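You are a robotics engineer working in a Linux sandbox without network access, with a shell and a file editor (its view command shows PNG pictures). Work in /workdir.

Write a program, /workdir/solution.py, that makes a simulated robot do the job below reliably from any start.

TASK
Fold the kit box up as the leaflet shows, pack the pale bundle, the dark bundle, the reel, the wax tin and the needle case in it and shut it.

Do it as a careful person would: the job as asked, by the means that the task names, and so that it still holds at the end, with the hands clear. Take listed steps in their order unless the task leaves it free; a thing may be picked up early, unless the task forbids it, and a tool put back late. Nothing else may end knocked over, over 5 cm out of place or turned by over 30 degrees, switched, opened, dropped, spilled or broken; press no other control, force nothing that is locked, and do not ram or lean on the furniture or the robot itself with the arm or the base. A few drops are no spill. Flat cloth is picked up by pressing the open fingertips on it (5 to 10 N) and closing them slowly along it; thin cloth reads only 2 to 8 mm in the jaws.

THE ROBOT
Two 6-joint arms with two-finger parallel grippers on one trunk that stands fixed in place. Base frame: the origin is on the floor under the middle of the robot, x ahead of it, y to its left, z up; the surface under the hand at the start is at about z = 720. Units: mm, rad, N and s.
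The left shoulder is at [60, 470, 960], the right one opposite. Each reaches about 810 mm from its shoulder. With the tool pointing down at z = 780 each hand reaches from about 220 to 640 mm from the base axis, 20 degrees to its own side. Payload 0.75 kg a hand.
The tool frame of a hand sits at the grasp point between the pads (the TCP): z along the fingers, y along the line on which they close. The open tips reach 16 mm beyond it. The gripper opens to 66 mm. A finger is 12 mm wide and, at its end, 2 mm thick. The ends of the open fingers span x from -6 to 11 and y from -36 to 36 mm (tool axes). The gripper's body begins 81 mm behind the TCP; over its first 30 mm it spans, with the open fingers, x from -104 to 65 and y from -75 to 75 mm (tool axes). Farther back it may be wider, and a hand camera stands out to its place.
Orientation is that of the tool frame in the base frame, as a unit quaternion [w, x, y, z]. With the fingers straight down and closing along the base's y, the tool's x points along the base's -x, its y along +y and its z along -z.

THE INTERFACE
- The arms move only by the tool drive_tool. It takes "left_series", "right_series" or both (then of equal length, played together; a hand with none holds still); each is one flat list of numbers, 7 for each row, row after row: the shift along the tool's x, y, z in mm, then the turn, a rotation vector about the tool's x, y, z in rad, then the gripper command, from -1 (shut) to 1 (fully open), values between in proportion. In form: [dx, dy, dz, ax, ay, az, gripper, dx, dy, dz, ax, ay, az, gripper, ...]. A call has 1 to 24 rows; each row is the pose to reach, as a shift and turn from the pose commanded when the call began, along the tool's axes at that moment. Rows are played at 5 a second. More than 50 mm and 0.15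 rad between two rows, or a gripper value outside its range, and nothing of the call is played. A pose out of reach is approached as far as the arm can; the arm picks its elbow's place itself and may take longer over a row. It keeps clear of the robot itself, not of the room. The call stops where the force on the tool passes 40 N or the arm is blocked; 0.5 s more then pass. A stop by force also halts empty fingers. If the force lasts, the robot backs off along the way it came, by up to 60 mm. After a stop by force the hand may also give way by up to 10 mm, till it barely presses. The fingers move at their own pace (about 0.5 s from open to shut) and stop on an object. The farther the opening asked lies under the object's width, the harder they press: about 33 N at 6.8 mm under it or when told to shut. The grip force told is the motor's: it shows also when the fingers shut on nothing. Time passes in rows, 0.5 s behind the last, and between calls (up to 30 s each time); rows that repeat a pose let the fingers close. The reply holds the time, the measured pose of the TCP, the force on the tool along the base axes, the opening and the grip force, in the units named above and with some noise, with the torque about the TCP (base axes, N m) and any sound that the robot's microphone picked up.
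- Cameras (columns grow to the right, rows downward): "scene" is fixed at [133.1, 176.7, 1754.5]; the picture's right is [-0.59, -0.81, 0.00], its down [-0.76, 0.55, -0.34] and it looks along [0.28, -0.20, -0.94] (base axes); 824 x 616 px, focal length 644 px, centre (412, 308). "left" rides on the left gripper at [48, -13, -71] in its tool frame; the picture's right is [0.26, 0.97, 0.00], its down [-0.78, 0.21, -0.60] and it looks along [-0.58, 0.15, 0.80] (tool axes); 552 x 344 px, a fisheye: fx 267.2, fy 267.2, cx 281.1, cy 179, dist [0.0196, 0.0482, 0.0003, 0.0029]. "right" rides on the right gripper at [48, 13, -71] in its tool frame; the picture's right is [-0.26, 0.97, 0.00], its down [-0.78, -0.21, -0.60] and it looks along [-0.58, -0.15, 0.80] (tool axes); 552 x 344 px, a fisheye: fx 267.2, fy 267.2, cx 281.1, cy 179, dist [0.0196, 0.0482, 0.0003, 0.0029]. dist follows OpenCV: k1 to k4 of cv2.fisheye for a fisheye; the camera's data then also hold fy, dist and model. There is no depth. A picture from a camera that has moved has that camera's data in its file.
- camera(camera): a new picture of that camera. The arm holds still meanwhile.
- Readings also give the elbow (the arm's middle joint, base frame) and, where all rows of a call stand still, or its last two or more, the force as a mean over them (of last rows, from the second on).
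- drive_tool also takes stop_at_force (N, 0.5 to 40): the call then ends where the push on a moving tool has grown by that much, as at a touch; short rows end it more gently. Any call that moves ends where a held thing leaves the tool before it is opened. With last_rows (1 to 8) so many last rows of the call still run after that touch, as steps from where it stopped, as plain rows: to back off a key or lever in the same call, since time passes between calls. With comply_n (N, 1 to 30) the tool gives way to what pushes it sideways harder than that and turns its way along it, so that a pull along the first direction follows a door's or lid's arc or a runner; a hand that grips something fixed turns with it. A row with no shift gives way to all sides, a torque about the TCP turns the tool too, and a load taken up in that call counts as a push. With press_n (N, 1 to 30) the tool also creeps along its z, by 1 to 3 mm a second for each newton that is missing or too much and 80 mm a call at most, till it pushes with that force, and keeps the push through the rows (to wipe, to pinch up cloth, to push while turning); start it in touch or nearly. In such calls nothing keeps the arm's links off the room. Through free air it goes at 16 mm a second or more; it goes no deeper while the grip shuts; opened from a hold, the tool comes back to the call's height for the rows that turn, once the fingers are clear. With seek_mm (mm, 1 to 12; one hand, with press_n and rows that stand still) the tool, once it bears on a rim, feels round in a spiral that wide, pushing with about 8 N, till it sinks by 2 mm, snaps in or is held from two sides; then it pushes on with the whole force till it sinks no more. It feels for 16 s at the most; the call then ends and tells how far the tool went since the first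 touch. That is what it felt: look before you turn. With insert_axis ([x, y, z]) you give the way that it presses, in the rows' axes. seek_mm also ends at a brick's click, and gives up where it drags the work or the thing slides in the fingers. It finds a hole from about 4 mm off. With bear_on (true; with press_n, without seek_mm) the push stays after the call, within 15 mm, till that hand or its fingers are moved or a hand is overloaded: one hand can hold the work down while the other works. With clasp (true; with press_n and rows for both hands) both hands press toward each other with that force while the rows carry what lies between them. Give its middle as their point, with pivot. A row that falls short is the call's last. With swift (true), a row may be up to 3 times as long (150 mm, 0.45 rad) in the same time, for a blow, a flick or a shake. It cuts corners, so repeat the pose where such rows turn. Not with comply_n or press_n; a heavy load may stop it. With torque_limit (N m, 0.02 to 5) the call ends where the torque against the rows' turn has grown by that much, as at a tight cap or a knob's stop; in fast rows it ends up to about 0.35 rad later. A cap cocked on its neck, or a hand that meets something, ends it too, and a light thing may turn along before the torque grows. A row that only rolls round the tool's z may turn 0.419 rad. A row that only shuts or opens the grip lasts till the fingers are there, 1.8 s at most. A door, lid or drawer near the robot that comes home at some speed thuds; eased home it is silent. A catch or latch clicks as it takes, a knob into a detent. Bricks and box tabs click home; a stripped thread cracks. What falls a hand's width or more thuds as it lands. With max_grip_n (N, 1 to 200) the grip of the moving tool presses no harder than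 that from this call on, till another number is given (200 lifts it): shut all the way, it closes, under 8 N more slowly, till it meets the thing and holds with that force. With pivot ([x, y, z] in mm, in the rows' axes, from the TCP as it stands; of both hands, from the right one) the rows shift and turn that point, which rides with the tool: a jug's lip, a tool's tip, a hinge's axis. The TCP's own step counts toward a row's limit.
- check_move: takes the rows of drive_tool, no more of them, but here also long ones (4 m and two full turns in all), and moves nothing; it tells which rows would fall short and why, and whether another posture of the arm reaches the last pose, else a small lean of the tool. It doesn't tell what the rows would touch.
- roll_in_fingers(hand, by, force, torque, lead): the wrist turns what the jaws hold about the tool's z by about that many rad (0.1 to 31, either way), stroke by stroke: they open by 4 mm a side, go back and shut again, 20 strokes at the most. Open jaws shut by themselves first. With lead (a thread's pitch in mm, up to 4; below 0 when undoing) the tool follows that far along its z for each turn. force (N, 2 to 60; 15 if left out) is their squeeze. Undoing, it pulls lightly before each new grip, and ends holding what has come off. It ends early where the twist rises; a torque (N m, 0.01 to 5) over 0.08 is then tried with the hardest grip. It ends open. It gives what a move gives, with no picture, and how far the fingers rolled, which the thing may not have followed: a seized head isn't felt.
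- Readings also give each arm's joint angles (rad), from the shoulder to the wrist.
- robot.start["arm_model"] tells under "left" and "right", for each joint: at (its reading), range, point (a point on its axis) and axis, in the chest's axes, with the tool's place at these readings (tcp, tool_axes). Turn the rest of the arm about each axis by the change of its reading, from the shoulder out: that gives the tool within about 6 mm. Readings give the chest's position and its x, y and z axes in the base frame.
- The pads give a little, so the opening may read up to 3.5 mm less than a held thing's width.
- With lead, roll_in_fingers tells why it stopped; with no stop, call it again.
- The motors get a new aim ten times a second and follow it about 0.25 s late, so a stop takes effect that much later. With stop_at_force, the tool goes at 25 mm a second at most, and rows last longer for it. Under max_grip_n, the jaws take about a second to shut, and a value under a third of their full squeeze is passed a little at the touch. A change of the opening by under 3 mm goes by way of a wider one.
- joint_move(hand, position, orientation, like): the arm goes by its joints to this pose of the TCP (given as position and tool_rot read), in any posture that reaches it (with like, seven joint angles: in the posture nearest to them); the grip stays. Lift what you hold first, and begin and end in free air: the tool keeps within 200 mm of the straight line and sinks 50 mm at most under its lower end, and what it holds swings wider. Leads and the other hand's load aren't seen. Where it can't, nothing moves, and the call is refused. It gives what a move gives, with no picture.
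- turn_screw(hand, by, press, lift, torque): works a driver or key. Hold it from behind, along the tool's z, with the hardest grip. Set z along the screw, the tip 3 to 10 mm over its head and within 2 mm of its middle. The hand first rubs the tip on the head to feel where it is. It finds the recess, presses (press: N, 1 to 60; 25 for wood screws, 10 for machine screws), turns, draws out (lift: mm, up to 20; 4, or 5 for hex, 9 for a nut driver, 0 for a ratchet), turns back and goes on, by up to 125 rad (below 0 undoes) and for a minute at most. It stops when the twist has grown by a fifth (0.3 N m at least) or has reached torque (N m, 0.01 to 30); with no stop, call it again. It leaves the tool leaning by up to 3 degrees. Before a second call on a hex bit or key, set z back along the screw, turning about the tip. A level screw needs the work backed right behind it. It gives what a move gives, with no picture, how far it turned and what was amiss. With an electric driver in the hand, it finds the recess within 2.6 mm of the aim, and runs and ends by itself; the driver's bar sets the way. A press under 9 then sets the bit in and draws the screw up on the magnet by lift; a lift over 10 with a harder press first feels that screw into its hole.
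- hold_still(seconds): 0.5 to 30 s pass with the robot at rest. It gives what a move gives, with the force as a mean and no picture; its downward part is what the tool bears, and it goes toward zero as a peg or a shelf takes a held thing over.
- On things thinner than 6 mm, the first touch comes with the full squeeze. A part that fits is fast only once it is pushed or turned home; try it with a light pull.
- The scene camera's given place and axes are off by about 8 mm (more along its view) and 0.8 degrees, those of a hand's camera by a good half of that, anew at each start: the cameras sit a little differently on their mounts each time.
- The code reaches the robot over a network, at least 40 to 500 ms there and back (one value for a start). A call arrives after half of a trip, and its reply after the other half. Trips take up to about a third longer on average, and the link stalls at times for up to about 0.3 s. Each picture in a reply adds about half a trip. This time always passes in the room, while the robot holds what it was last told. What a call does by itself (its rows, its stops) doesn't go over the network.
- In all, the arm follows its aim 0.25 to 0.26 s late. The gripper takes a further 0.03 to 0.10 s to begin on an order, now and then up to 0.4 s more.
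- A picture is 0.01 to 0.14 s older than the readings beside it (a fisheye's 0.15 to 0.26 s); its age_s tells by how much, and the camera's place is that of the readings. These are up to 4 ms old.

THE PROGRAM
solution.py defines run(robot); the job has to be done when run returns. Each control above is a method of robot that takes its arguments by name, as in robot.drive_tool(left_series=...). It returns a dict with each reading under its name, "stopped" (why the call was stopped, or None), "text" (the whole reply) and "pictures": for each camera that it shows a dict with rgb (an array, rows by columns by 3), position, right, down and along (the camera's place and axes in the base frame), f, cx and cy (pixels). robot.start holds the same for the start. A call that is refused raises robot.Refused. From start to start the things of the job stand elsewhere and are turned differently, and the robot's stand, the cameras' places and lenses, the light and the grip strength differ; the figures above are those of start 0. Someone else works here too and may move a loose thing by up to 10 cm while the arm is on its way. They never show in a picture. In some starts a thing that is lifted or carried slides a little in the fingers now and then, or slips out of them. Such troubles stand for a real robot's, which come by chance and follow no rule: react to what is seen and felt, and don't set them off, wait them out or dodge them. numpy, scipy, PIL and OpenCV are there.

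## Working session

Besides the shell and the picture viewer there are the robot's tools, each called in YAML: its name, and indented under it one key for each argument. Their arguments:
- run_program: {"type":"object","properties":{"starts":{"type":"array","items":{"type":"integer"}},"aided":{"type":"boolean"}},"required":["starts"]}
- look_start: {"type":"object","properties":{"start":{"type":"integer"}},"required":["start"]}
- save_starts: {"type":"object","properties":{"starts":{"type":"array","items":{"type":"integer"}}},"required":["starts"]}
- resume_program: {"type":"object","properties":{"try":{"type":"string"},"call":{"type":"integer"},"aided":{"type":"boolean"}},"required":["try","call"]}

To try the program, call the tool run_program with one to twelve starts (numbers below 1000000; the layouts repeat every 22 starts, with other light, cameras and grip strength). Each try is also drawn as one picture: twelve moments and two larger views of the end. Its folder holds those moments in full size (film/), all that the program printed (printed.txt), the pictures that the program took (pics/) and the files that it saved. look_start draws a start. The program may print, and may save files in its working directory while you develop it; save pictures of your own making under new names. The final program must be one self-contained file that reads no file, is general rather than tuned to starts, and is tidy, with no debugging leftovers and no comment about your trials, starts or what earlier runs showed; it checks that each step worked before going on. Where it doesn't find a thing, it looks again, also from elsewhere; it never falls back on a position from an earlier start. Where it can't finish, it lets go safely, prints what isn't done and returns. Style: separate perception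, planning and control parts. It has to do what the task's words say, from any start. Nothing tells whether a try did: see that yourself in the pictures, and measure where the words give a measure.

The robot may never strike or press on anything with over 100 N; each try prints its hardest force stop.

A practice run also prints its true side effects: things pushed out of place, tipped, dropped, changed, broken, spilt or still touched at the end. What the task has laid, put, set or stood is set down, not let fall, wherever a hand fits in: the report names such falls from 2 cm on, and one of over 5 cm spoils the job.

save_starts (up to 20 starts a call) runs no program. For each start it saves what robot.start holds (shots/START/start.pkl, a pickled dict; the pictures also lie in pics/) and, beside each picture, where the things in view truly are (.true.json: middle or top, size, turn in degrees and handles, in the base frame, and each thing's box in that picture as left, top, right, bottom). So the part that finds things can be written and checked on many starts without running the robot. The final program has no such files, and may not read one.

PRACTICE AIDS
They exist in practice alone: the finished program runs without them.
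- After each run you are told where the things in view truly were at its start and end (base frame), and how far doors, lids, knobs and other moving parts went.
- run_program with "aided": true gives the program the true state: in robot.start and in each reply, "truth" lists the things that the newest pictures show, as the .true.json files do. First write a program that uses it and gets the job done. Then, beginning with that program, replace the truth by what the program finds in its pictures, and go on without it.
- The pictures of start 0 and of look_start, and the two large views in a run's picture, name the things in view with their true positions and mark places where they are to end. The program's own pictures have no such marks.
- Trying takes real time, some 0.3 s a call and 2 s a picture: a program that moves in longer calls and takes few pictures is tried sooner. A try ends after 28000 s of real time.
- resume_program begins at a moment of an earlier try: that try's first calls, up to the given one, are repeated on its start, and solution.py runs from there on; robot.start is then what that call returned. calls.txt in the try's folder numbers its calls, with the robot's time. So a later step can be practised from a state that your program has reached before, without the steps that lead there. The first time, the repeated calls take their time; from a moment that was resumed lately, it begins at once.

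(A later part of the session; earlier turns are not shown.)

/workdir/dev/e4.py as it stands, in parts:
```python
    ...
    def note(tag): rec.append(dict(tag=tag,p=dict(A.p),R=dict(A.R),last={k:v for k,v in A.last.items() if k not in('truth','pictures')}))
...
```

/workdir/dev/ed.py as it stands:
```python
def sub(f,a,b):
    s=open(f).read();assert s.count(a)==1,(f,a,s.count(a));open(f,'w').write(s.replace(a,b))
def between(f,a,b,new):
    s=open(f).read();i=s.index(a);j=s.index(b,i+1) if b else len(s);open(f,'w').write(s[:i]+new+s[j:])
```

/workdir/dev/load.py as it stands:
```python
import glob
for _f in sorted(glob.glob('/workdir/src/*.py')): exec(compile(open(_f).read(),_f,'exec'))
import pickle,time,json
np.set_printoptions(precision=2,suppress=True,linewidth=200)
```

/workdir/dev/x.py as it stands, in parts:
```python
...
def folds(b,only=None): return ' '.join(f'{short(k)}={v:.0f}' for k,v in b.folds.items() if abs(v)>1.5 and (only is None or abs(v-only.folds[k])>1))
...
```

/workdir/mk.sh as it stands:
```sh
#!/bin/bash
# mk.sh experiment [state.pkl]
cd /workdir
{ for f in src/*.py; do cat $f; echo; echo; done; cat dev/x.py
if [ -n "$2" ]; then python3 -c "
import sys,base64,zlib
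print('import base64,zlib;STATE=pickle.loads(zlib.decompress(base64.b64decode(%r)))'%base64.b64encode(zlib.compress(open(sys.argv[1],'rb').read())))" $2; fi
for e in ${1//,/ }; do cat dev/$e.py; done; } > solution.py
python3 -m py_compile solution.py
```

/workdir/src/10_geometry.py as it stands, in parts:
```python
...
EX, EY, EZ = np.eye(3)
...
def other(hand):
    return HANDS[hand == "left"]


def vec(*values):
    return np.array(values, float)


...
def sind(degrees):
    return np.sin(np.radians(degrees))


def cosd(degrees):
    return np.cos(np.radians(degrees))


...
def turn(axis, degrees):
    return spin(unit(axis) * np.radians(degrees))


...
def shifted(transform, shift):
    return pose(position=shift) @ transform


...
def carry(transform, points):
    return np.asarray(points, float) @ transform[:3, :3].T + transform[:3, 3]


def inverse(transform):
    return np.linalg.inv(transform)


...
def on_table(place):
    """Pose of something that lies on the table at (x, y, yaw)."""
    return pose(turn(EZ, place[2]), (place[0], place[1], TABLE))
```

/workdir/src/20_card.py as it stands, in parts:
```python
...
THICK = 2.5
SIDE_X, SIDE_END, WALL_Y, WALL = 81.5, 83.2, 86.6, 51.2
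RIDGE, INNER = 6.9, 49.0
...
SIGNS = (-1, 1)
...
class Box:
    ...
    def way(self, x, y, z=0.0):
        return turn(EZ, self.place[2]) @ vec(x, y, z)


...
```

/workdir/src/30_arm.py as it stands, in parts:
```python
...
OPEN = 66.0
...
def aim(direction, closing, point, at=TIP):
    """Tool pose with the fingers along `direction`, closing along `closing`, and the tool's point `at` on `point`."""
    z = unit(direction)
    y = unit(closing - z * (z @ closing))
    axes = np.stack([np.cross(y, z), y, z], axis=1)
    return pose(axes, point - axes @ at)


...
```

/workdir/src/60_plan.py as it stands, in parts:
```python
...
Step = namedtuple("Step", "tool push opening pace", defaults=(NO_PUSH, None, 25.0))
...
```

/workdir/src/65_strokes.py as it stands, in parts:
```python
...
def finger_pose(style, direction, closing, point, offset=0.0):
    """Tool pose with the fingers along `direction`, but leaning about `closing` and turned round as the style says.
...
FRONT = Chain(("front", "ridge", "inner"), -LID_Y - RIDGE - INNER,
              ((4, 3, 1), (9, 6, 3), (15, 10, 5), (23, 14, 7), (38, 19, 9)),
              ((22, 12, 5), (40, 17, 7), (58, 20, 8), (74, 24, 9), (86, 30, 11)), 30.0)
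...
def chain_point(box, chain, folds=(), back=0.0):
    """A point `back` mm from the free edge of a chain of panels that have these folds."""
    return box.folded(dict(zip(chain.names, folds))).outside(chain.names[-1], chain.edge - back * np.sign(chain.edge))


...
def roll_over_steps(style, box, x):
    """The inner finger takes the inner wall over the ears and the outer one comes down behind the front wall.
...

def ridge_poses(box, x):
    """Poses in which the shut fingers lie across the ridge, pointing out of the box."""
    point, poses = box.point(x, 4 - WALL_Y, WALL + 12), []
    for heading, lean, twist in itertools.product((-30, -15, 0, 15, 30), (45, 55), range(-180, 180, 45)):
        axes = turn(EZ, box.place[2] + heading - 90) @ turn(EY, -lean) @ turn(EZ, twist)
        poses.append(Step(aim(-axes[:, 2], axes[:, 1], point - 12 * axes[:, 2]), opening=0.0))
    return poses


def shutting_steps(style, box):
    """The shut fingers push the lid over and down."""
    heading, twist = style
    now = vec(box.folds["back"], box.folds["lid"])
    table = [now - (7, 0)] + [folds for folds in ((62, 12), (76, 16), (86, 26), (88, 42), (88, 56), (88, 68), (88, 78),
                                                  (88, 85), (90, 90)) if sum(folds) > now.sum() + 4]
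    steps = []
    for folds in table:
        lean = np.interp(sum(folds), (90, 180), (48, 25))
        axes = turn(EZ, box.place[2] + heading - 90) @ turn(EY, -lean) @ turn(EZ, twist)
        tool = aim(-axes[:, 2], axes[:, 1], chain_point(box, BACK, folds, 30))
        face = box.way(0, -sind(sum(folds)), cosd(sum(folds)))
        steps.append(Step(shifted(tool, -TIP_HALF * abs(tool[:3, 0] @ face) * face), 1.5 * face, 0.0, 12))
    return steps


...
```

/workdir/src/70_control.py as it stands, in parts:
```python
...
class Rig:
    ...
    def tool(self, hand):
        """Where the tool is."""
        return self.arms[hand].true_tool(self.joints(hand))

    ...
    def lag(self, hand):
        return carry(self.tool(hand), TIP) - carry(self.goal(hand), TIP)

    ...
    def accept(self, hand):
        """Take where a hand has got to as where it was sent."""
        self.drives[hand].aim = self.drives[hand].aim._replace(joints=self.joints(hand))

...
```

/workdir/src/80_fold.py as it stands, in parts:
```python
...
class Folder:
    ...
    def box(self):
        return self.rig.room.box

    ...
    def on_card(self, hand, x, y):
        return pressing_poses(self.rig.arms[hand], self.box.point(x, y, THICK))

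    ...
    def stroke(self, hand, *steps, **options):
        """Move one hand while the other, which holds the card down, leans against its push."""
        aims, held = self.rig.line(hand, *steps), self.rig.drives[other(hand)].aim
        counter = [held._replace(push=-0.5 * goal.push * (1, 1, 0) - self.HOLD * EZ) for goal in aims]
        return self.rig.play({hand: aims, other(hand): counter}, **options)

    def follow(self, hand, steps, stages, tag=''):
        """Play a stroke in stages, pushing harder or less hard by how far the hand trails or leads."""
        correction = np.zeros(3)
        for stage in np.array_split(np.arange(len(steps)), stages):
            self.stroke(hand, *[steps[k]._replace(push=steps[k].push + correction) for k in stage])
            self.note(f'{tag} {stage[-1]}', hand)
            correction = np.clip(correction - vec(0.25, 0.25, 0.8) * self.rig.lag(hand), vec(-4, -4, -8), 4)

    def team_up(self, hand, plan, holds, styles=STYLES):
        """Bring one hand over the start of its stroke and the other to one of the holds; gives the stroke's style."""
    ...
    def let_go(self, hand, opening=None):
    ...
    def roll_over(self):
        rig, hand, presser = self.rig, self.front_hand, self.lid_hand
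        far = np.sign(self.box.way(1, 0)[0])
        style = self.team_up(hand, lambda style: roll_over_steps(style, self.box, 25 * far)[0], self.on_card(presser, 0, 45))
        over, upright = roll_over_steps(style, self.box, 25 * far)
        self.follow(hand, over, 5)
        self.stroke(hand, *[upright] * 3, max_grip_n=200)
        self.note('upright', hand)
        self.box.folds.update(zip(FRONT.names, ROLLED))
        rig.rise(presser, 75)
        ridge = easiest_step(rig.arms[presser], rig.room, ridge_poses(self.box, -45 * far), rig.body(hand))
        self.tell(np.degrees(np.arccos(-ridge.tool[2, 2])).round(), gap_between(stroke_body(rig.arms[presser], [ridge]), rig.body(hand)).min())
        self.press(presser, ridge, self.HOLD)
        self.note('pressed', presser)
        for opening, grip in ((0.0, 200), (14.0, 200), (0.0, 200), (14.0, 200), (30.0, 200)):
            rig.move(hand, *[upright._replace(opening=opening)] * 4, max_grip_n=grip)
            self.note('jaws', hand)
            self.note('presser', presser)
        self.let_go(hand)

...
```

```bash
cd /workdir && python3 - <<'E'
exec(open('dev/ed.py').read())
between('src/65_strokes.py','def ridge_poses','def shutting_steps','''def ridge_poses(box, x):
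    """Poses in which the shut fingertips stand across the ridge, pointing toward its middle."""
    point, poses = box.point(x, 4.5 - WALL_Y, WALL + 7.5), []
    for skew, lean, flip in itertools.product((10, 22, 34), (25, 35, 45), SIGNS):
        level = box.way(-np.sign(x) * cosd(skew), -sind(skew))
        poses.append(Step(aim(sind(lean) * level - cosd(lean) * EZ, flip * level, point), opening=0.0))
    return poses


''')
s=open('src/80_fold.py').read().replace('25 * far','40 * far').replace('-45 * far','-55 * far');open('src/80_fold.py','w').write(s)
E
python3 dev/dry.py e14 -v 2>&1 | head -22; ./mk.sh e14
```

```text
   Style(lean=-10, flip=1) 34.0
   1         {'step': 0.66, 'marginl': (0.36, 1), 'hands': 163, 'rooml': 24, 'marginr': (0.31, 4), 'roomr': 61} t=16
   3         {'step': 0.15, 'marginr': (0.41, 4), 'hands': 109, 'roomr': 59, 'marginl': (0.36, 1), 'rooml': 24} t=18
   5         {'step': 0.12, 'marginr': (0.38, 4), 'hands': 94, 'roomr': 28, 'marginl': (0.36, 1), 'rooml': 24} t=20
   7         {'step': 0.54, 'marginr': (0.34, 1), 'hands': 68, 'roomr': 30, 'marginl': (0.36, 1), 'rooml': 24} t=22
   8         {'step': 0.71, 'marginr': (0.29, 1), 'hands': 58, 'roomr': 46, 'marginl': (0.36, 1), 'rooml': 24} t=23
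  upright    {'step': 0.42, 'marginr': (0.32, 1), 'hands': 64, 'roomr': 39, 'marginl': (0.36, 1), 'rooml': 24} t=24
   45.0 32.155295674190356
  pressed    {'step': 0.66, 'marginl': (0.28, 1), 'hands': 17, 'rooml': 20} t=41
  jaws       {'step': 0.0, 'marginr': (0.32, 1), 'hands': 32, 'roomr': 42} t=43
  presser    {} t=43
  jaws       {'step': 0.0, 'marginr': (0.32, 1), 'hands': 32, 'roomr': 42} t=44
  presser    {} t=44
  jaws       {'step': 0.0, 'marginr': (0.32, 1), 'hands': 32, 'roomr': 42} t=46
  presser    {} t=46
  jaws       {'step': 0.0, 'marginr': (0.32, 1), 'hands': 32, 'roomr': 42} t=47
  presser    {} t=47
  jaws       {'step': 0.0, 'marginr': (0.32, 1), 'hands': 32, 'roomr': 42} t=49
  presser    {} t=49
rolled       {'step': 0.69, 'marginr': (0.32, 1), 'hands': 33, 'roomr': 45, 'marginl': (0.28, 1), 'rooml': 22} t=61
dragged      {'step': 0.69, 'marginr': (0.28, 1), 'hands': 97, 'roomr': 34, 'marginl': (0.36, 4), 'rooml': 59} t=92
   Style(lean=35, flip=1) 34.0
```

resume_program:
  try: "024_start13"
  call: 491
  aided: true

```text
start 13: the program crashed; ended at 833 s after 52 calls; force stops 0; side effects: kit box front is still touched; kit box inner is still touched; picture: runs/027_start13/film.png
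truly, at the start (base frame, mm): kit box middle [479.0, -29.0, 721.0], turned 11.0 degrees; pale bundle middle [573.0, 300.0, 732.0], turned -73.0 degrees; kit box inside top [479.0, -27.0, 723.0], turned 11.0 degrees; dark bundle middle [463.0, 393.0, 732.0], turned -102.0 degrees; reel middle [625.0, -388.0, 732.0], turned 42.0 degrees; wax tin middle [649.0, -262.0, 730.0], turned -130.0 degrees; needle case middle [340.0, -301.0, 729.0], turned -179.0 degrees; kit box inner wall middle [512.0, -195.0, 721.0], turned to -0.0 degrees (shut 90.0, open 0.0); kit box wall top middle [506.0, -168.0, 721.0], turned to -0.0 degrees (shut 90.0, open 0.0); kit box left front ear middle [396.0, -160.0, 721.0], turned to -0.0 degrees (shut 90.0, open 0.0); kit box front wall middle [501.0, -139.0, 721.0], turned to -0.0 degrees (shut 90.0, open 0.0); kit box left back ear middle [353.0, 60.0, 721.0], turned to 0.0 degrees (shut 90.0, open 0.0); kit box left lid wing middle [342.0, 171.0, 721.0], turned to 0.0 degrees (shut 90.0, open 0.0); kit box right front ear middle [606.0, -119.0, 721.0], turned to -0.0 degrees (shut 90.0, open 0.0); kit box back wall middle [458.0, 81.0, 721.0], turned to -0.0 degrees (shut 90.0, open 0.0); kit box lid middle [437.0, 186.0, 721.0], turned to 0.0 degrees (shut 90.0, open 0.0)
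truly, at the end (base frame, mm): kit box middle [399.0, -16.0, 721.0], turned 2.0 degrees; pale bundle middle [573.0, 300.0, 732.0], turned -73.0 degrees; kit box inside top [399.0, -15.0, 723.0], turned 2.0 degrees; dark bundle middle [463.0, 393.0, 732.0], turned -102.0 degrees; reel middle [625.0, -388.0, 732.0], turned 42.0 degrees; wax tin middle [649.0, -262.0, 730.0], turned -130.0 degrees; needle case middle [340.0, -301.0, 729.0], turned -179.0 degrees; kit box inner wall middle [401.0, -86.0, 758.0], turned to 103.9 degrees (shut 90.0, open 0.0); kit box wall top middle [402.0, -103.0, 775.0], turned to 40.9 degrees (shut 90.0, open 0.0); kit box front wall middle [402.0, -104.0, 747.0], turned to 87.5 degrees (shut 90.0, open 0.0); kit box right side middle [481.0, -14.0, 747.0], turned to 87.5 degrees (shut 90.0, open 0.0); kit box left front ear middle [349.0, -102.0, 748.0], turned to 89.6 degrees (shut 90.0, open 0.0); kit box left side middle [316.0, -19.0, 747.0], turned to 88.2 degrees (shut 90.0, open 0.0); kit box right back ear middle [450.0, 69.0, 748.0], turned to 88.5 degrees (shut 90.0, open 0.0); kit box left back ear middle [342.0, 64.0, 748.0], turned to 91.3 degrees (shut 90.0, open 0.0); kit box back wall middle [395.0, 96.0, 721.0], turned to 0.0 degrees (shut 90.0, open 0.0)
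truly, parts that move: kit box inner wall turns from 90 (shut) to 0 (open) degrees: -0 at the start, -0 to 123.7 on the way, 103.9 at the end; kit box wall top turns from 90 (shut) to 0 (open) degrees: -0 at the start, -0 to 58 on the way, 40.9 at the end; kit box left front ear turns from 90 (shut) to 0 (open) degrees: -0 at the start, -0 to 92.3 on the way, 89.6 at the end; kit box front wall turns from 90 (shut) to 0 (open) degrees: -0 at the start, -0 to 92.3 on the way, 87.5 at the end; kit box left back ear turns from 90 (shut) to 0 (open) degrees: 0 at the start, 0 to 92.5 on the way, 91.3 at the end; kit box left lid wing turns from 90 (shut) to 0 (open) degrees: 0 at the start, 0 to 0.1 on the way, 0.1 at the end; kit box right front ear turns from 90 (shut) to 0 (open) degrees: -0 at the start, -0 to 107.6 on the way, 89.4 at the end; kit box back wall turns from 90 (shut) to 0 (open) degrees: -0 at the start, -0 to 0.2 on the way, 0 at the end
Traceback (most recent call last):
  File "solution.py", line 1449, in run
    f.roll_over()
    ~~~~~~~~~~~^^
  File "solution.py", line 1320, in roll_over
    self.let_go(hand)
    ~~~~~~~~~~~^^^^^^
  File "solution.py", line 1222, in let_go
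    rig.retire(hand)
    ~~~~~~~~~~^^^^^^
  File "solution.py", line 1109, in retire
    self.travel(hand, resting_posture(self.arms[hand]))
    ~~~~~~~~~~~^^^^^^^^^^^^^^^^^^^^^^^^^^^^^^^^^^^^^^^^
  File "solution.py", line 1093, in travel
    self.anchor(hand)
    ~~~~~~~~~~~^^^^^^
  File "solution.py", line 1016, in anchor
    self.reply = self.robot.joint_move(hand=hand, position=command[:3, 3].tolist(), orientation=[w, x, y, z],
                 ~~~~~~~~~~~~~~~~~~~~~^^^^^^^^^^^^^^^^^^^^^^^^^^^^^^^^^^^^^^^^^^^^^^^^^^^^^^^^^^^^^^^^^^^^^^^
  File "solution.py", line 1398, in g
    s.count+=1;s.last=r=f(**k)
                        ~^^^^^
Refused: it found no way there; nothing moved
```

```bash
cd /workdir && cat $(ls -d runs/* | tail -1)/log.txt | cut -c1-200
```

```text
   Style(lean=-10, flip=1) 34.0
   1       r [  43.5 -122.4   87.6] lag [-1.2  2.1  1.2] F [-8 -7  1] w 28.8 | holder [ 0.6 -0.3  0. ] #505 ridge=12 front=74
   3       r [ 45.  -78.6  74. ] lag [ 0.3 -0.6 -0.8] F [-8 -9  4] w 44.9 | holder [ 0.6 -0.3  0. ] #507 inner=12 ridge=35 feR=108 front=92
   5       r [ 45.7 -67.8  50.3] lag [1.  1.5 5.3] F [ -9 -11  11] w 53.1 | holder [ 0.6 -0.1 -0.1] #509 feR=108 ridge=58 inner=27 front=92
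   7       r [ 46.3 -66.8  48.1] lag [ 1.7  7.3 16.6] F [-12 -11  23] w 40.1 | holder [ 0.8 -0.1 -0.2] #511 feR=103 inner=82 ridge=23 front=92
   8       r [ 46.5 -70.5  47.5] lag [ 1.9  7.6 17.7] F [-11  -6  26] w 33.8 | holder [ 1.4 -0.5 -0.3] #513 feR=98 inner=107 ridge=6 front=91
   !! 514 drive_tool ['stopped in row 4 (right hand): the held thing left the tool; the commanded pose is now the measured one']
  upright  r [ 45.3 -82.5  29.1] lag [0. 0. 0.] F [4 4 0] w 15.0 #515 ridge=52 inner=114 front=90 sR=88 sL=88
   45.0 31.081038370853395
   !! 520 drive_tool ['left hand out of reach, approached as far as the arm can: row 3 (row 3: the arm would meet the other arm; short by 21.0 mm and 0.035 rad)']
   !! 521 drive_tool ['left hand out of reach, approached as far as the arm can: row 1 (row 1: the arm would meet the other arm; short by 7.0 mm and 0.0 rad)']
   !! 522 drive_tool ['left hand out of reach, approached as far as the arm can: row 3 (row 3: the arm would meet the other arm; short by 6.0 mm and 0.0 rad)']
   !! 523 drive_tool ['left hand out of reach, approached as far as the arm can: row 2 (row 2: the arm would meet the other arm; short by 16.0 mm and 0.035 rad)']
  pressed  l [-52.8 -91.5 181.4] lag [0. 0. 0.] F [-1  3  3] w 0.0 #524 ridge=50 inner=122 sR=88 feL=90 sL=88
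   !! 525 drive_tool ['right hand out of reach, approached as far as the arm can: row 1 (row 1: the arm would meet the other arm; short by 5.0 mm and 0.017 rad)']
  jaws     r [ 45.7 -83.2  29. ] lag [0. 0. 0.] F [2 2 0] w 8.1 #526 ridge=57 inner=122 sR=88 feL=90 sL=88
  presser  l [-52.8 -91.5 181.3] lag [-0.  -0.  -0.1] F [-1  3  2] w 0.0 #527 ridge=58 inner=122 sR=88 feL=90 sL=88
   !! 528 drive_tool ['right hand out of reach, approached as far as the arm can: row 1 (row 1: the arm would meet the other arm; short by 5.0 mm and 0.017 rad)']
  jaws     r [ 45.6 -83.1  29. ] lag [0. 0. 0.] F [2 3 0] w 17.8 #529 ridge=45 inner=116 sR=88 feL=90 sL=88
  presser  l [-52.7 -91.5 181.2] lag [ 0.1 -0.  -0.2] F [-1  4  2] w 0.0 #530 ridge=48 inner=122 sR=88 feL=90 sL=88
   !! 531 drive_tool ['right hand out of reach, approached as far as the arm can: row 1 (row 1: the arm would meet the other arm; short by 9.0 mm and 0.017 rad)']
  jaws     r [ 45.6 -83.1  29. ] lag [0. 0. 0.] F [2 2 0] w 8.2 #532 ridge=55 inner=123 sR=88 feL=90 sL=88
  presser  l [-52.7 -91.5 181.2] lag [ 0.1 -0.  -0.2] F [-1  3  2] w 0.0 #533 ridge=56 inner=123 sR=88 feL=90 sL=88
   !! 534 drive_tool ['right hand out of reach, approached as far as the arm can: row 1 (row 1: the arm would meet the other arm; short by 10.0 mm and 0.017 rad)']
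  jaws     r [ 45.6 -82.8  29. ] lag [0. 0. 0.] F [ 0 -1  0] w 13.2 #535 ridge=48 inner=122 sR=88 feL=90 sL=88
  presser  l [-52.7 -91.5 181.1] lag [ 0.1 -0.  -0.3] F [-1  2  2] w 0.0 #536 ridge=48 inner=122 sR=88 feL=90 sL=88
   !! 537 drive_tool ['right hand out of reach, approached as far as the arm can: row 1 (row 1: the arm would meet the other arm; short by 7.0 mm and 0.017 rad)']
  jaws     r [ 45.2 -83.3  29. ] lag [0. 0. 0.] F [1 0 0] w 30.1 #538 inner=104 ridge=41 front=88 sR=88 feL=90 sL=88
  presser  l [-52.7 -91.5 181. ] lag [ 0.1 -0.  -0.4] F [-2  3  2] w 0.0 #539 inner=104 ridge=41 front=88 sR=88 feL=90 sL=88
   !! 540 drive_tool ['right hand out of reach, approached as far as the arm can: row 1 (row 1: the arm would meet the other arm; short by 27.0 mm and 0.035 rad)']
   !! 541 drive_tool ['right hand out of reach, approached as far as the arm can: row 1 (row 1: the arm would meet the other arm; short by 27.0 mm and 0.052 rad)']
## measure t=833 call 542 [409.1  -9.1   2.4] front=88 ridge=41 inner=104 sL=88 feL=90 beL=91 sR=88 feR=89 beR=88
```

```bash
cd /workdir && python3 - <<'E'
exec(open('dev/ed.py').read())
between('src/65_strokes.py','ROLLED = ','def shutting_steps','''def roll_over_steps(style, box):
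    """The inner finger takes the inner wall over the ears, lays it against them and strokes it down into the slots.

    On the way in it slides toward the ridge, which keeps the ridge high and the tabs off the floor.
    """
    inward, now = box.way(0, 1), vec(*(box.folds[name] for name in FRONT.names))

    def step(folds, radius, tilt, push, sink):
        point = chain_point(box, FRONT, folds, INNER - radius)
        inside = (point - box.point(0, -WALL_Y, THICK / 2)) @ box.way(0, sind(folds[0]), cosd(folds[0])) + THICK / 2
        opening = np.clip((inside + 14) / sind(folds[0] + tilt), 28, OPEN)
        axes = turn(box.way(1, 0), tilt)
        return Step(finger_pose(style, -axes @ EZ, axes @ inward, point, opening / 2), push * inward - sink * EZ, opening, 7)

    start = step(now, 37, 18, 0, 0)
    rising = (((64, 20, 7), 37, 18, 1, 0), ((78, 27, 10), 37, 18, 2, 0), ((86, 42, 14), 37, 18, 2, 1),
              ((87, 56, 20), 37, 18, 2, 2), ((87, 62, 36), 36, 16, 2, 3))
    sinking = (((87, 62, 56), 35, 10, 1, 3), ((88, 62, 74), 33, 2, 0, 2), ((88, 60, 92), 31, -4, -2, 1),
               ((88, 58, 110), 29, -4, -5, 0))
    over = [start._replace(tool=shifted(start.tool, -18 * inward))]
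    over += [step(np.maximum(folds, now), *row) for folds, *row in rising] + [step(*row) for row in sinking]
    home = [step((89, 58, 123), radius, -4, -push, sink)
            for radius, push, sink in ((28, 8, 0), (28, 13, 0), (32, 13, 8), (36, 13, 12), (40, 13, 14), (43, 13, 14))]
    return over, home


''')
between('src/80_fold.py','    def roll_over','    def shut_lid','''    def roll_over(self):
        rig, hand = self.rig, self.front_hand
        style = self.team_up(hand, lambda style: roll_over_steps(style, self.box)[0], self.on_card(other(hand), 0, 45))
        over, home = roll_over_steps(style, self.box)
        self.follow(hand, over, 5)
        for step in home:
            self.stroke(hand, step, step)
            self.note('home', hand)
        rig.accept(hand)
        self.stroke(hand, Step(shifted(rig.tool(hand), self.box.way(0, 8)), pace=3))
        self.note('off', hand)
        self.let_go(hand)

''')
E
python3 dev/dry.py e14 -v 2>&1 | head -16; ./mk.sh e14
```

```text
   Style(lean=-5, flip=1) 34.0
   1         {'step': 0.68, 'marginl': (0.35, 1), 'hands': 134, 'rooml': 29, 'marginr': (0.35, 4), 'roomr': 67} t=14
   3         {'step': 0.15, 'marginr': (0.44, 4), 'hands': 88, 'roomr': 62, 'marginl': (0.35, 1), 'rooml': 29} t=16
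   5         {'step': 0.18, 'marginr': (0.43, 4), 'hands': 74, 'roomr': 37, 'marginl': (0.35, 1), 'rooml': 29} t=18
   7         {'step': 0.47, 'marginr': (0.41, 1), 'hands': 50, 'roomr': 36, 'marginl': (0.35, 1), 'rooml': 29} t=20
   9         {'step': 0.75, 'marginr': (0.36, 1), 'hands': 45, 'roomr': 45, 'marginl': (0.35, 1), 'rooml': 29} t=21
  home       {'step': 0.32, 'marginr': (0.38, 1), 'hands': 53, 'roomr': 44, 'marginl': (0.35, 1), 'rooml': 29} t=22
  home       {'step': 0.36, 'marginr': (0.38, 1), 'hands': 53, 'roomr': 44, 'marginl': (0.35, 1), 'rooml': 29} t=23
  home       {'step': 0.56, 'marginr': (0.37, 1), 'hands': 53, 'roomr': 40, 'marginl': (0.35, 1), 'rooml': 29} t=24
  home       {'step': 0.16, 'marginr': (0.36, 1), 'hands': 54, 'roomr': 36, 'marginl': (0.35, 1), 'rooml': 29} t=25
  home       {'step': 0.11, 'marginr': (0.35, 1), 'hands': 55, 'roomr': 32, 'marginl': (0.35, 1), 'rooml': 29} t=27
  home       {'step': 0.05, 'marginr': (0.35, 1), 'hands': 56, 'roomr': 30, 'marginl': (0.35, 1), 'rooml': 29} t=28
  off        {'step': 0.44, 'marginr': (0.33, 1), 'hands': 50, 'roomr': 30, 'marginl': (0.35, 1), 'rooml': 29} t=29
rolled       {'step': 0.66, 'marginr': (0.34, 1), 'hands': 46, 'roomr': 34, 'marginl': (0.36, 1), 'rooml': 31} t=40
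dragged      {'step': 0.69, 'marginr': (0.28, 1), 'hands': 97, 'roomr': 34, 'marginl': (0.36, 4), 'rooml': 59} t=71
   Style(lean=35, flip=1) 34.0
```

resume_program:
  try: "024_start13"
  call: 491
  aided: true

```text
start 13: the program ran to its end; ended at 829 s after 50 calls; force stops 0; side effects: none; picture: runs/028_start13/film.png
truly, at the start (base frame, mm): kit box middle [479.0, -29.0, 721.0], turned 11.0 degrees; pale bundle middle [573.0, 300.0, 732.0], turned -73.0 degrees; kit box inside top [479.0, -27.0, 723.0], turned 11.0 degrees; dark bundle middle [463.0, 393.0, 732.0], turned -102.0 degrees; reel middle [625.0, -388.0, 732.0], turned 42.0 degrees; wax tin middle [649.0, -262.0, 730.0], turned -130.0 degrees; needle case middle [340.0, -301.0, 729.0], turned -179.0 degrees; kit box inner wall middle [512.0, -195.0, 721.0], turned to -0.0 degrees (shut 90.0, open 0.0); kit box wall top middle [506.0, -168.0, 721.0], turned to -0.0 degrees (shut 90.0, open 0.0); kit box left front ear middle [396.0, -160.0, 721.0], turned to -0.0 degrees (shut 90.0, open 0.0); kit box front wall middle [501.0, -139.0, 721.0], turned to -0.0 degrees (shut 90.0, open 0.0); kit box left back ear middle [353.0, 60.0, 721.0], turned to 0.0 degrees (shut 90.0, open 0.0); kit box left lid wing middle [342.0, 171.0, 721.0], turned to 0.0 degrees (shut 90.0, open 0.0); kit box right front ear middle [606.0, -119.0, 721.0], turned to -0.0 degrees (shut 90.0, open 0.0); kit box back wall middle [458.0, 81.0, 721.0], turned to -0.0 degrees (shut 90.0, open 0.0); kit box lid middle [437.0, 186.0, 721.0], turned to 0.0 degrees (shut 90.0, open 0.0)
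truly, at the end (base frame, mm): kit box middle [399.0, -10.0, 721.0], turned 2.0 degrees; pale bundle middle [573.0, 300.0, 732.0], turned -73.0 degrees; kit box inside top [399.0, -8.0, 723.0], turned 2.0 degrees; dark bundle middle [463.0, 393.0, 732.0], turned -102.0 degrees; reel middle [625.0, -388.0, 732.0], turned 42.0 degrees; wax tin middle [649.0, -262.0, 730.0], turned -130.0 degrees; needle case middle [340.0, -301.0, 729.0], turned -179.0 degrees; kit box lid flap middle [387.0, 311.0, 722.0], turned to 0.0 degrees (shut 90.0, open 0.0); kit box left lid wing middle [294.0, 209.0, 722.0], turned to 0.1 degrees (shut 90.0, open 0.0); kit box lid middle [391.0, 209.0, 722.0], turned to -0.2 degrees (shut 90.0, open 0.0); kit box right lid wing middle [488.0, 216.0, 722.0], turned to 0.0 degrees (shut 90.0, open 0.0); kit box wall top middle [404.0, -129.0, 765.0], turned to 33.3 degrees (shut 90.0, open 0.0); pale slat middle [463.0, -606.0, 748.0], turned -90.0 degrees; gift tray middle [450.0, 585.0, 734.0], turned -90.0 degrees; kit box inner wall middle [403.0, -106.0, 779.0], turned to 69.1 degrees (shut 90.0, open 0.0); kit box front wall middle [403.0, -113.0, 742.0], turned to 51.4 degrees (shut 90.0, open 0.0)
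truly, parts that move: kit box inner wall turns from 90 (shut) to 0 (open) degrees: -0 at the start, -0 to 121.7 on the way, 69.1 at the end; kit box wall top turns from 90 (shut) to 0 (open) degrees: -0 at the start, -0 to 61.2 on the way, 33.3 at the end; kit box left front ear turns from 90 (shut) to 0 (open) degrees: -0 at the start, -0 to 105.6 on the way, 89.4 at the end; kit box front wall turns from 90 (shut) to 0 (open) degrees: -0 at the start, -0 to 92 on the way, 51.4 at the end; kit box left back ear turns from 90 (shut) to 0 (open) degrees: 0 at the start, 0 to 92 on the way, 92 at the end; kit box left lid wing turns from 90 (shut) to 0 (open) degrees: 0 at the start, 0 to 0.1 on the way, 0.1 at the end; kit box right front ear turns from 90 (shut) to 0 (open) degrees: -0 at the start, -0 to 105.8 on the way, 88.4 at the end; kit box back wall turns from 90 (shut) to 0 (open) degrees: -0 at the start, -0 to 0.2 on the way, 0.1 at the end
```

```bash
cd /workdir && cat $(ls -d runs/* | tail -1)/log.txt | cut -c1-200
```

```text
   Style(lean=-5, flip=1) 34.0
   1       r [   4.5 -124.1   86.7] lag [-0.2  2.4  0.4] F [0 0 2] w 33.5 | holder [ 0.2 -0.  -0. ] #506 ridge=12 front=74
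   3       r [  3.7 -83.3  73.3] lag [-1.  -1.2 -0.6] F [-7 -9  4] w 51.5 | holder [ 0.3 -0.  -0. ] #508 inner=12 ridge=33 front=92 feR=106 feL=106
   5       r [  4.4 -72.5  49. ] lag [-0.3  3.2  2.6] F [-8 -8  8] w 58.0 | holder [ 0.4 -0.  -0.1] #510 ridge=54 inner=34 front=92 feR=105 feL=104
   7       r [  4.2 -78.9  34. ] lag [-0.5  1.5  0.6] F [-5 -3  5] w 45.2 | holder [ 0.4 -0.3  0. ] #512 ridge=56 inner=75 front=86 feL=89 sR=87
   9       r [  4.1 -89.8  33.3] lag [-0.6 -1.1  3.5] F [-3  6 -3] w 29.6 | holder [ 0.4 -0.3 -0. ] #514 ridge=53 inner=113 front=90 feL=90 sR=87
  home     r [  4. -94.  32.] lag [-0.7  0.4  2.4] F [ 9 18 -6] w 30.0 | holder [ 0.4 -0.5  0. ] #516 ridge=55 inner=121 front=90 feL=90 sR=88
  home     r [  4.1 -95.5  32.1] lag [-0.6 -1.1  2.5] F [ 7 23 -7] w 31.0 | holder [ 0.7 -0.9  0. ] #518 ridge=58 inner=122 front=91 feL=90 sR=88
  home     r [  4.3 -95.6  28.6] lag [-0.4 -1.2  3. ] F [ 3 19 10] w 30.7 | holder [ 0.9 -0.9  0. ] #520 ridge=59 front=90 inner=120 feL=90 sR=88
  home     r [  3.7 -96.2  23. ] lag [-1.  -1.8  1.4] F [ 2 19 12] w 31.1 | holder [ 0.9 -1.   0. ] #522 front=90 inner=119 ridge=60 feL=90 sR=88
  home     r [  3.4 -96.2  17.4] lag [-1.3 -1.8 -0.2] F [ 2 19 12] w 31.2 | holder [ 0.9 -1.   0. ] #524 front=90 inner=119 ridge=61 feL=90 sR=88
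  home     r [  3.2 -96.3  14.4] lag [-1.5 -1.9 -0.2] F [ 0 17 12] w 31.2 | holder [ 0.9 -1.1  0. ] #526 front=90 inner=118 ridge=61 feL=90 sR=88
  off      r [  1.9 -85.8  15.6] lag [-1.3  2.5  1.2] F [-6 -7  3] w 28.8 | holder [ 0.7 -0.9 -0.1] #528 front=89 inner=113 ridge=53 feL=90 sR=88
## measure t=816 call 531 [409.8  -2.7   2.6] front=52 ridge=33 inner=69 sL=83 feL=89 beL=92 sR=83 feR=88 beR=89
## measure t=822 call 535 [409.6  -2.7   2.6] front=51 ridge=33 inner=69 sL=88 feL=89 beL=92 sR=83 feR=88 beR=89
## rolled t=828 call 541 [409.6  -2.6   2.5] front=51 ridge=33 inner=69 sL=88 feL=89 beL=92 sR=83 feR=88 beR=89
saved s4 after call 541
```

```bash
cd /workdir && python3 - <<'E'
exec(open('dev/ed.py').read())
between('src/65_strokes.py','    start = step(now, 37','def shutting_steps','''    start = step(now, 29, 18, 0, 0)
    rising = (((64, 20, 7), 29, 18, 1, 0), ((78, 27, 10), 29, 18, 1, 0), ((85, 42, 14), 28, 18, 2, 1),
              ((86, 60, 16), 27, 18, 2, 3), ((86, 82, 18), 27, 16, 2, 5))
    sinking = (((87, 88, 34), 30, 10, 1, 5), ((87, 92, 48), 34, 2, 0, 5), ((88, 95, 58), 38, -4, -1, 4))
    over = [start._replace(tool=shifted(start.tool, -18 * inward))]
    over += [step(np.maximum(folds, now), *row) for folds, *row in rising] + [step(*row) for row in sinking]
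    home = [step(folds, radius, -4, -push, sink) for folds, radius, push, sink in (
        ((88, 85, 76), 36, 8, -4), ((89, 75, 95), 32, 12, -7), ((89, 72, 108), 29, 12, -7),
        ((89, 85, 95), 30, 7, 0), ((89, 90, 90), 35, 7, 6), ((89, 90, 90), 40, 7, 8))]
    return over, home


''')
E
python3 dev/dry.py e14 -v 2>&1 | head -16 | cut -c1-150; ./mk.sh e14
```

```text
   Style(lean=-5, flip=1) 34.0
   1         {'step': 0.68, 'marginl': (0.35, 1), 'hands': 130, 'rooml': 29, 'marginr': (0.34, 4), 'roomr': 59} t=14
   3         {'step': 0.14, 'marginr': (0.43, 4), 'hands': 94, 'roomr': 60, 'marginl': (0.35, 1), 'rooml': 29} t=16
   5         {'step': 0.19, 'marginr': (0.42, 4), 'hands': 78, 'roomr': 37, 'marginl': (0.35, 1), 'rooml': 29} t=18
   7         {'step': 0.47, 'marginr': (0.4, 1), 'hands': 51, 'roomr': 34, 'marginl': (0.35, 1), 'rooml': 29} t=19
   8         {'step': 0.35, 'marginr': (0.33, 1), 'hands': 45, 'roomr': 37, 'marginl': (0.35, 1), 'rooml': 29} t=20
  home       {'step': 0.4, 'marginr': (0.34, 1), 'hands': 46, 'roomr': 38, 'marginl': (0.35, 1), 'rooml': 29} t=22
  home       {'step': 0.34, 'marginr': (0.35, 1), 'hands': 49, 'roomr': 40, 'marginl': (0.35, 1), 'rooml': 29} t=23
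  home       {'step': 0.12, 'marginr': (0.37, 1), 'hands': 52, 'roomr': 42, 'marginl': (0.35, 1), 'rooml': 29} t=24
  home       {'step': 0.51, 'marginr': (0.36, 1), 'hands': 52, 'roomr': 40, 'marginl': (0.35, 1), 'rooml': 29} t=25
  home       {'step': 0.25, 'marginr': (0.35, 1), 'hands': 53, 'roomr': 34, 'marginl': (0.35, 1), 'rooml': 29} t=26
  home       {'step': 0.15, 'marginr': (0.34, 1), 'hands': 55, 'roomr': 29, 'marginl': (0.35, 1), 'rooml': 29} t=27
  off        {'step': 0.25, 'marginr': (0.32, 1), 'hands': 49, 'roomr': 30, 'marginl': (0.35, 1), 'rooml': 29} t=29
rolled       {'step': 0.66, 'marginr': (0.33, 1), 'hands': 44, 'roomr': 34, 'marginl': (0.36, 1), 'rooml': 31} t=39
dragged      {'step': 0.69, 'marginr': (0.28, 1), 'hands': 97, 'roomr': 34, 'marginl': (0.36, 4), 'rooml': 59} t=71
   Style(lean=35, flip=1) 34.0
```

resume_program:
  try: "024_start13"
  call: 491
  aided: true

```text
start 13: the program ran to its end; ended at 830 s after 52 calls; force stops 1, the hardest at 40 N; side effects: none; picture: runs/029_start13/film.png
truly, at the start (base frame, mm): kit box middle [479.0, -29.0, 721.0], turned 11.0 degrees; pale bundle middle [573.0, 300.0, 732.0], turned -73.0 degrees; kit box inside top [479.0, -27.0, 723.0], turned 11.0 degrees; dark bundle middle [463.0, 393.0, 732.0], turned -102.0 degrees; reel middle [625.0, -388.0, 732.0], turned 42.0 degrees; wax tin middle [649.0, -262.0, 730.0], turned -130.0 degrees; needle case middle [340.0, -301.0, 729.0], turned -179.0 degrees; kit box inner wall middle [512.0, -195.0, 721.0], turned to -0.0 degrees (shut 90.0, open 0.0); kit box wall top middle [506.0, -168.0, 721.0], turned to -0.0 degrees (shut 90.0, open 0.0); kit box left front ear middle [396.0, -160.0, 721.0], turned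 to -0.0 degrees (shut 90.0, open 0.0); kit box front wall middle [501.0, -139.0, 721.0], turned to -0.0 degrees (shut 90.0, open 0.0); kit box left back ear middle [353.0, 60.0, 721.0], turned to 0.0 degrees (shut 90.0, open 0.0); kit box left lid wing middle [342.0, 171.0, 721.0], turned to 0.0 degrees (shut 90.0, open 0.0); kit box right front ear middle [606.0, -119.0, 721.0], turned to -0.0 degrees (shut 90.0, open 0.0); kit box back wall middle [458.0, 81.0, 721.0], turned to -0.0 degrees (shut 90.0, open 0.0); kit box lid middle [437.0, 186.0, 721.0], turned to 0.0 degrees (shut 90.0, open 0.0)
truly, at the end (base frame, mm): kit box middle [400.0, -10.0, 721.0], turned 2.0 degrees; pale bundle middle [573.0, 300.0, 732.0], turned -73.0 degrees; kit box inside top [400.0, -9.0, 723.0], turned 2.0 degrees; dark bundle middle [463.0, 393.0, 732.0], turned -102.0 degrees; reel middle [625.0, -388.0, 732.0], turned 42.0 degrees; wax tin middle [649.0, -262.0, 730.0], turned -130.0 degrees; needle case middle [340.0, -301.0, 729.0], turned -179.0 degrees; kit box lid flap middle [388.0, 311.0, 722.0], turned to 0.0 degrees (shut 90.0, open 0.0); kit box left lid wing middle [295.0, 209.0, 722.0], turned to 0.1 degrees (shut 90.0, open 0.0); kit box lid middle [392.0, 209.0, 722.0], turned to -0.2 degrees (shut 90.0, open 0.0); kit box right lid wing middle [489.0, 216.0, 722.0], turned to 0.0 degrees (shut 90.0, open 0.0); kit box wall top middle [404.0, -129.0, 765.0], turned to 33.0 degrees (shut 90.0, open 0.0); pale slat middle [463.0, -606.0, 748.0], turned -90.0 degrees; gift tray middle [450.0, 585.0, 734.0], turned -90.0 degrees; kit box inner wall middle [403.0, -108.0, 781.0], turned to 63.6 degrees (shut 90.0, open 0.0); kit box front wall middle [403.0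, -113.0, 742.0], turned to 51.3 degrees (shut 90.0, open 0.0)
truly, parts that move: kit box inner wall turns from 90 (shut) to 0 (open) degrees: -0 at the start, -0 to 116.2 on the way, 63.6 at the end; kit box wall top turns from 90 (shut) to 0 (open) degrees: -0 at the start, -0 to 63.6 on the way, 33 at the end; kit box left front ear turns from 90 (shut) to 0 (open) degrees: -0 at the start, -0 to 107.7 on the way, 89.5 at the end; kit box front wall turns from 90 (shut) to 0 (open) degrees: -0 at the start, -0 to 92.3 on the way, 51.3 at the end; kit box left back ear turns from 90 (shut) to 0 (open) degrees: 0 at the start, 0 to 92 on the way, 92 at the end; kit box left lid wing turns from 90 (shut) to 0 (open) degrees: 0 at the start, 0 to 0.1 on the way, 0.1 at the end; kit box right front ear turns from 90 (shut) to 0 (open) degrees: -0 at the start, -0 to 108.1 on the way, 89.9 at the end; kit box back wall turns from 90 (shut) to 0 (open) degrees: -0 at the start, -0 to 0.2 on the way, 0.2 at the end
```

```bash
cd /workdir && cat $(ls -d runs/* | tail -1)/log.txt | cut -c1-200
```

```text
   Style(lean=-5, flip=1) 34.0
   1       r [   4.2 -122.1   78.5] lag [-0.6  2.8 -0.4] F [-7 -7  2] w 30.4 | holder [ 0.4 -0.1 -0.1] #506 ridge=12 front=74
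   3       r [  5.9 -88.   70.7] lag [ 1.1 -1.3  0.7] F [-6 -9  5] w 43.5 | holder [ 0.4 -0.1 -0.1] #508 inner=11 ridge=28 front=92 feR=108 feL=108
   5       r [  6.  -78.2  51.1] lag [1.2 2.4 5.4] F [-4 -7 12] w 49.6 | holder [ 0.5 -0.1 -0.1] #510 ridge=56 inner=28 front=92 feR=105 feL=105
   !! 511 drive_tool ['stopped in row 4 (right hand): the force on the tool passed its limit at 40 N (the readings are from after the stop); the commanded pose is now the measured one']
   7       r [  7.5 -77.   50.8] lag [0. 0. 0.] F [4 3 2] w 50.1 #512 ridge=49 inner=45 front=92 feR=104 feL=104
   8       r [  8.  -75.7  33.3] lag [ 3.3  6.5 12. ] F [-3 -2 11] w 40.7 | holder [ 0.2 -0.1 -0.2] #514 ridge=41 inner=93 front=90 feR=92
  home     r [ 16.9 -86.6  42.1] lag [12.2 -1.6 20.4] F [0 9 0] w 36.1 | holder [ 0.4 -0.2 -0.2] #516 ridge=45 inner=96 front=88 feL=89 sR=85
  home     r [ 19.2 -89.5  48.8] lag [14.4 -1.6 24.2] F [ 6 16  0] w 30.3 | holder [ 0.5 -0.2 -0.2] #518 ridge=45 inner=97 front=88 feL=89 sR=85
  home     r [ 20.  -97.7  56.8] lag [15.3 -4.5 29.7] F [ 1 12  7] w 28.3 | holder [ 0.9  0.1 -0.2] #520 ridge=44 inner=71 front=79 feR=88 feL=88 sR=86
  home     r [ 20.6 -93.8  51. ] lag [15.9 -1.  26.4] F [-6  0 19] w 28.1 | holder [ 1.1  0.2 -0.4] #522 ridge=52 inner=86 front=84 feL=89 sR=89
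  home     r [ 15.2 -95.   29.9] lag [10.4 -2.3 10.9] F [ 3 10  7] w 28.8 | holder [ 0.9 -0.  -0.3] #524 ridge=64 front=90 inner=116 feL=90 sR=89
  home     r [ 12.  -95.1  21.3] lag [ 7.3 -2.5  7.3] F [3 8 6] w 28.7 | holder [ 0.9 -0.1 -0.3] #526 front=90 inner=116 ridge=64 feL=90 sR=89
  off      r [ 11.8 -80.3  29. ] lag [-0.2  6.8  7.7] F [-6 -6  2] w 27.8 | holder [ 1.  -0.1 -0.4] #528 inner=97 ridge=51 front=87 feL=90 sR=89
## measure t=816 call 531 [410.1  -2.8   2.3] front=51 ridge=33 inner=64 sL=90 feL=92 beL=92 sR=83 feR=90 beR=89
## measure t=823 call 536 [410.1  -2.9   2.3] front=51 ridge=33 inner=64 sL=90 feL=90 beL=92 sR=83 feR=90 beR=89
## rolled t=830 call 543 [410.   -2.7   2.4] front=51 ridge=33 inner=64 sL=90 feL=90 beL=92 sR=83 feR=90 beR=89
saved s4 after call 543
```

```bash
cd /workdir && python3 - <<'E'
exec(open('dev/ed.py').read())
between('src/65_strokes.py','def roll_over_steps','def shutting_steps','''ROLL_PIVOT = vec(1.8 - WALL_Y, WALL + THICK / 2)


def roll_step(style, box, radius, angle, tilt, push, sink):
    """The inner fingertip stands `radius` from the top of the upright front wall, `angle` from upright toward the inside."""
    axes, inward = turn(box.way(1, 0), tilt), box.way(0, 1)
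    point = box.point(0, *(ROLL_PIVOT + radius * vec(sind(angle), cosd(angle))))
    return Step(finger_pose(style, -axes @ EZ, axes @ inward, point, OPEN / 2), push * inward - sink * EZ, OPEN, 7)


def roll_up_steps(style, box):
    """The inner finger stands the front wall against the ears and leans the inner wall over them."""
    edge = carry(inverse(on_table(box.place)), chain_point(box, FRONT, back=19))[1:] - ROLL_PIVOT - (20, 0)
    rows = [(np.hypot(*edge), np.degrees(np.arctan2(*edge)), 18, 0, 0), (42, -35, 18, 1, 0), (38, 10, 18, 1, 0),
            (39, 45, 18, 1, 1), (40, 70, 18, 1, 2)]
    return [roll_step(style, box, *row) for row in rows]


def roll_down_steps(style, box, radius):
    """The finger gives way a little, so that the front wall leaves the ears alone, and takes the inner wall past them."""
    rows = ((4, 84, 18, 0, 3), (4.5, 100, 16, 0, 4), (4.5, 125, 10, 0, 4), (4, 143, 2, -1, 4), (3, 152, -4, -1, 3))
    return [roll_step(style, box, radius - back, *row) for back, *row in rows]


def roll_home_steps(style, box):
    """The finger lifts the tabs over the floor as it lays the inner wall against the ears, then strokes it down."""
    rows = ((33, 157, -4, -7, -4), (28, 162, -4, -11, -6), (26, 168, -4, -12, -6),
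            (27, 168, -4, -7, 0), (33, 170, -4, -7, 5), (39, 172, -4, -7, 6))
    return [roll_step(style, box, *row) for row in rows]


''')
between('src/80_fold.py','    def roll_over','    def shut_lid','''    def roll_over(self):
        rig, hand, box = self.rig, self.front_hand, self.box
        style = self.team_up(hand, lambda style: roll_up_steps(style, box) + roll_down_steps(style, box, 40),
                             self.on_card(other(hand), 0, 45))
        self.follow(hand, roll_up_steps(style, box), 3)
        radius = 40 + rig.lag(hand) @ box.way(0, sind(70), cosd(70))
        self.follow(hand, roll_down_steps(style, box, radius), 4)
        for step in roll_home_steps(style, box):
            self.stroke(hand, step, step)
            self.note('home', hand)
        rig.accept(hand)
        self.stroke(hand, Step(shifted(rig.tool(hand), self.box.way(0, 8)), pace=3))
        self.note('off', hand)
        self.let_go(hand)

''')
E
python3 dev/dry.py e14 -v 2>&1 | head -18 | cut -c1-150; ./mk.sh e14
```

```text
   Style(lean=0, flip=1) 34.0
   1         {'step': 0.68, 'marginl': (0.35, 1), 'hands': 135, 'rooml': 29, 'marginr': (0.43, 4), 'roomr': 66} t=14
   3         {'step': 0.12, 'marginr': (0.51, 4), 'hands': 86, 'roomr': 61, 'marginl': (0.35, 1), 'rooml': 29} t=17
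   4         {'step': 0.12, 'marginr': (0.52, 1), 'hands': 77, 'roomr': 45, 'marginl': (0.35, 1), 'rooml': 29} t=18
   1         {'step': 0.25, 'marginr': (0.48, 1), 'hands': 75, 'roomr': 31, 'marginl': (0.35, 1), 'rooml': 29} t=19
   2         {'step': 0.35, 'marginr': (0.44, 1), 'hands': 68, 'roomr': 28, 'marginl': (0.35, 1), 'rooml': 29} t=21
   3         {'step': 0.48, 'marginr': (0.39, 1), 'hands': 61, 'roomr': 30, 'marginl': (0.35, 1), 'rooml': 29} t=22
   4         {'step': 0.68, 'marginr': (0.35, 1), 'hands': 56, 'roomr': 38, 'marginl': (0.35, 1), 'rooml': 29} t=23
  home       {'step': 0.38, 'marginr': (0.36, 1), 'hands': 58, 'roomr': 39, 'marginl': (0.35, 1), 'rooml': 29} t=24
  home       {'step': 0.36, 'marginr': (0.38, 1), 'hands': 63, 'roomr': 43, 'marginl': (0.35, 1), 'rooml': 29} t=25
  home       {'step': 0.13, 'marginr': (0.39, 1), 'hands': 65, 'roomr': 44, 'marginl': (0.35, 1), 'rooml': 29} t=26
  home       {'step': 0.46, 'marginr': (0.39, 1), 'hands': 65, 'roomr': 43, 'marginl': (0.35, 1), 'rooml': 29} t=27
  home       {'step': 0.21, 'marginr': (0.38, 1), 'hands': 66, 'roomr': 37, 'marginl': (0.35, 1), 'rooml': 29} t=29
  home       {'step': 0.23, 'marginr': (0.36, 1), 'hands': 68, 'roomr': 31, 'marginl': (0.35, 1), 'rooml': 29} t=30
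  off        {'step': 0.31, 'marginr': (0.35, 1), 'hands': 61, 'roomr': 31, 'marginl': (0.35, 1), 'rooml': 29} t=31
rolled       {'step': 0.66, 'marginr': (0.35, 1), 'hands': 58, 'roomr': 35, 'marginl': (0.36, 1), 'rooml': 31} t=42
dragged      {'step': 0.69, 'marginr': (0.28, 1), 'hands': 97, 'roomr': 34, 'marginl': (0.36, 4), 'rooml': 59} t=73
   Style(lean=35, flip=1) 34.0
```

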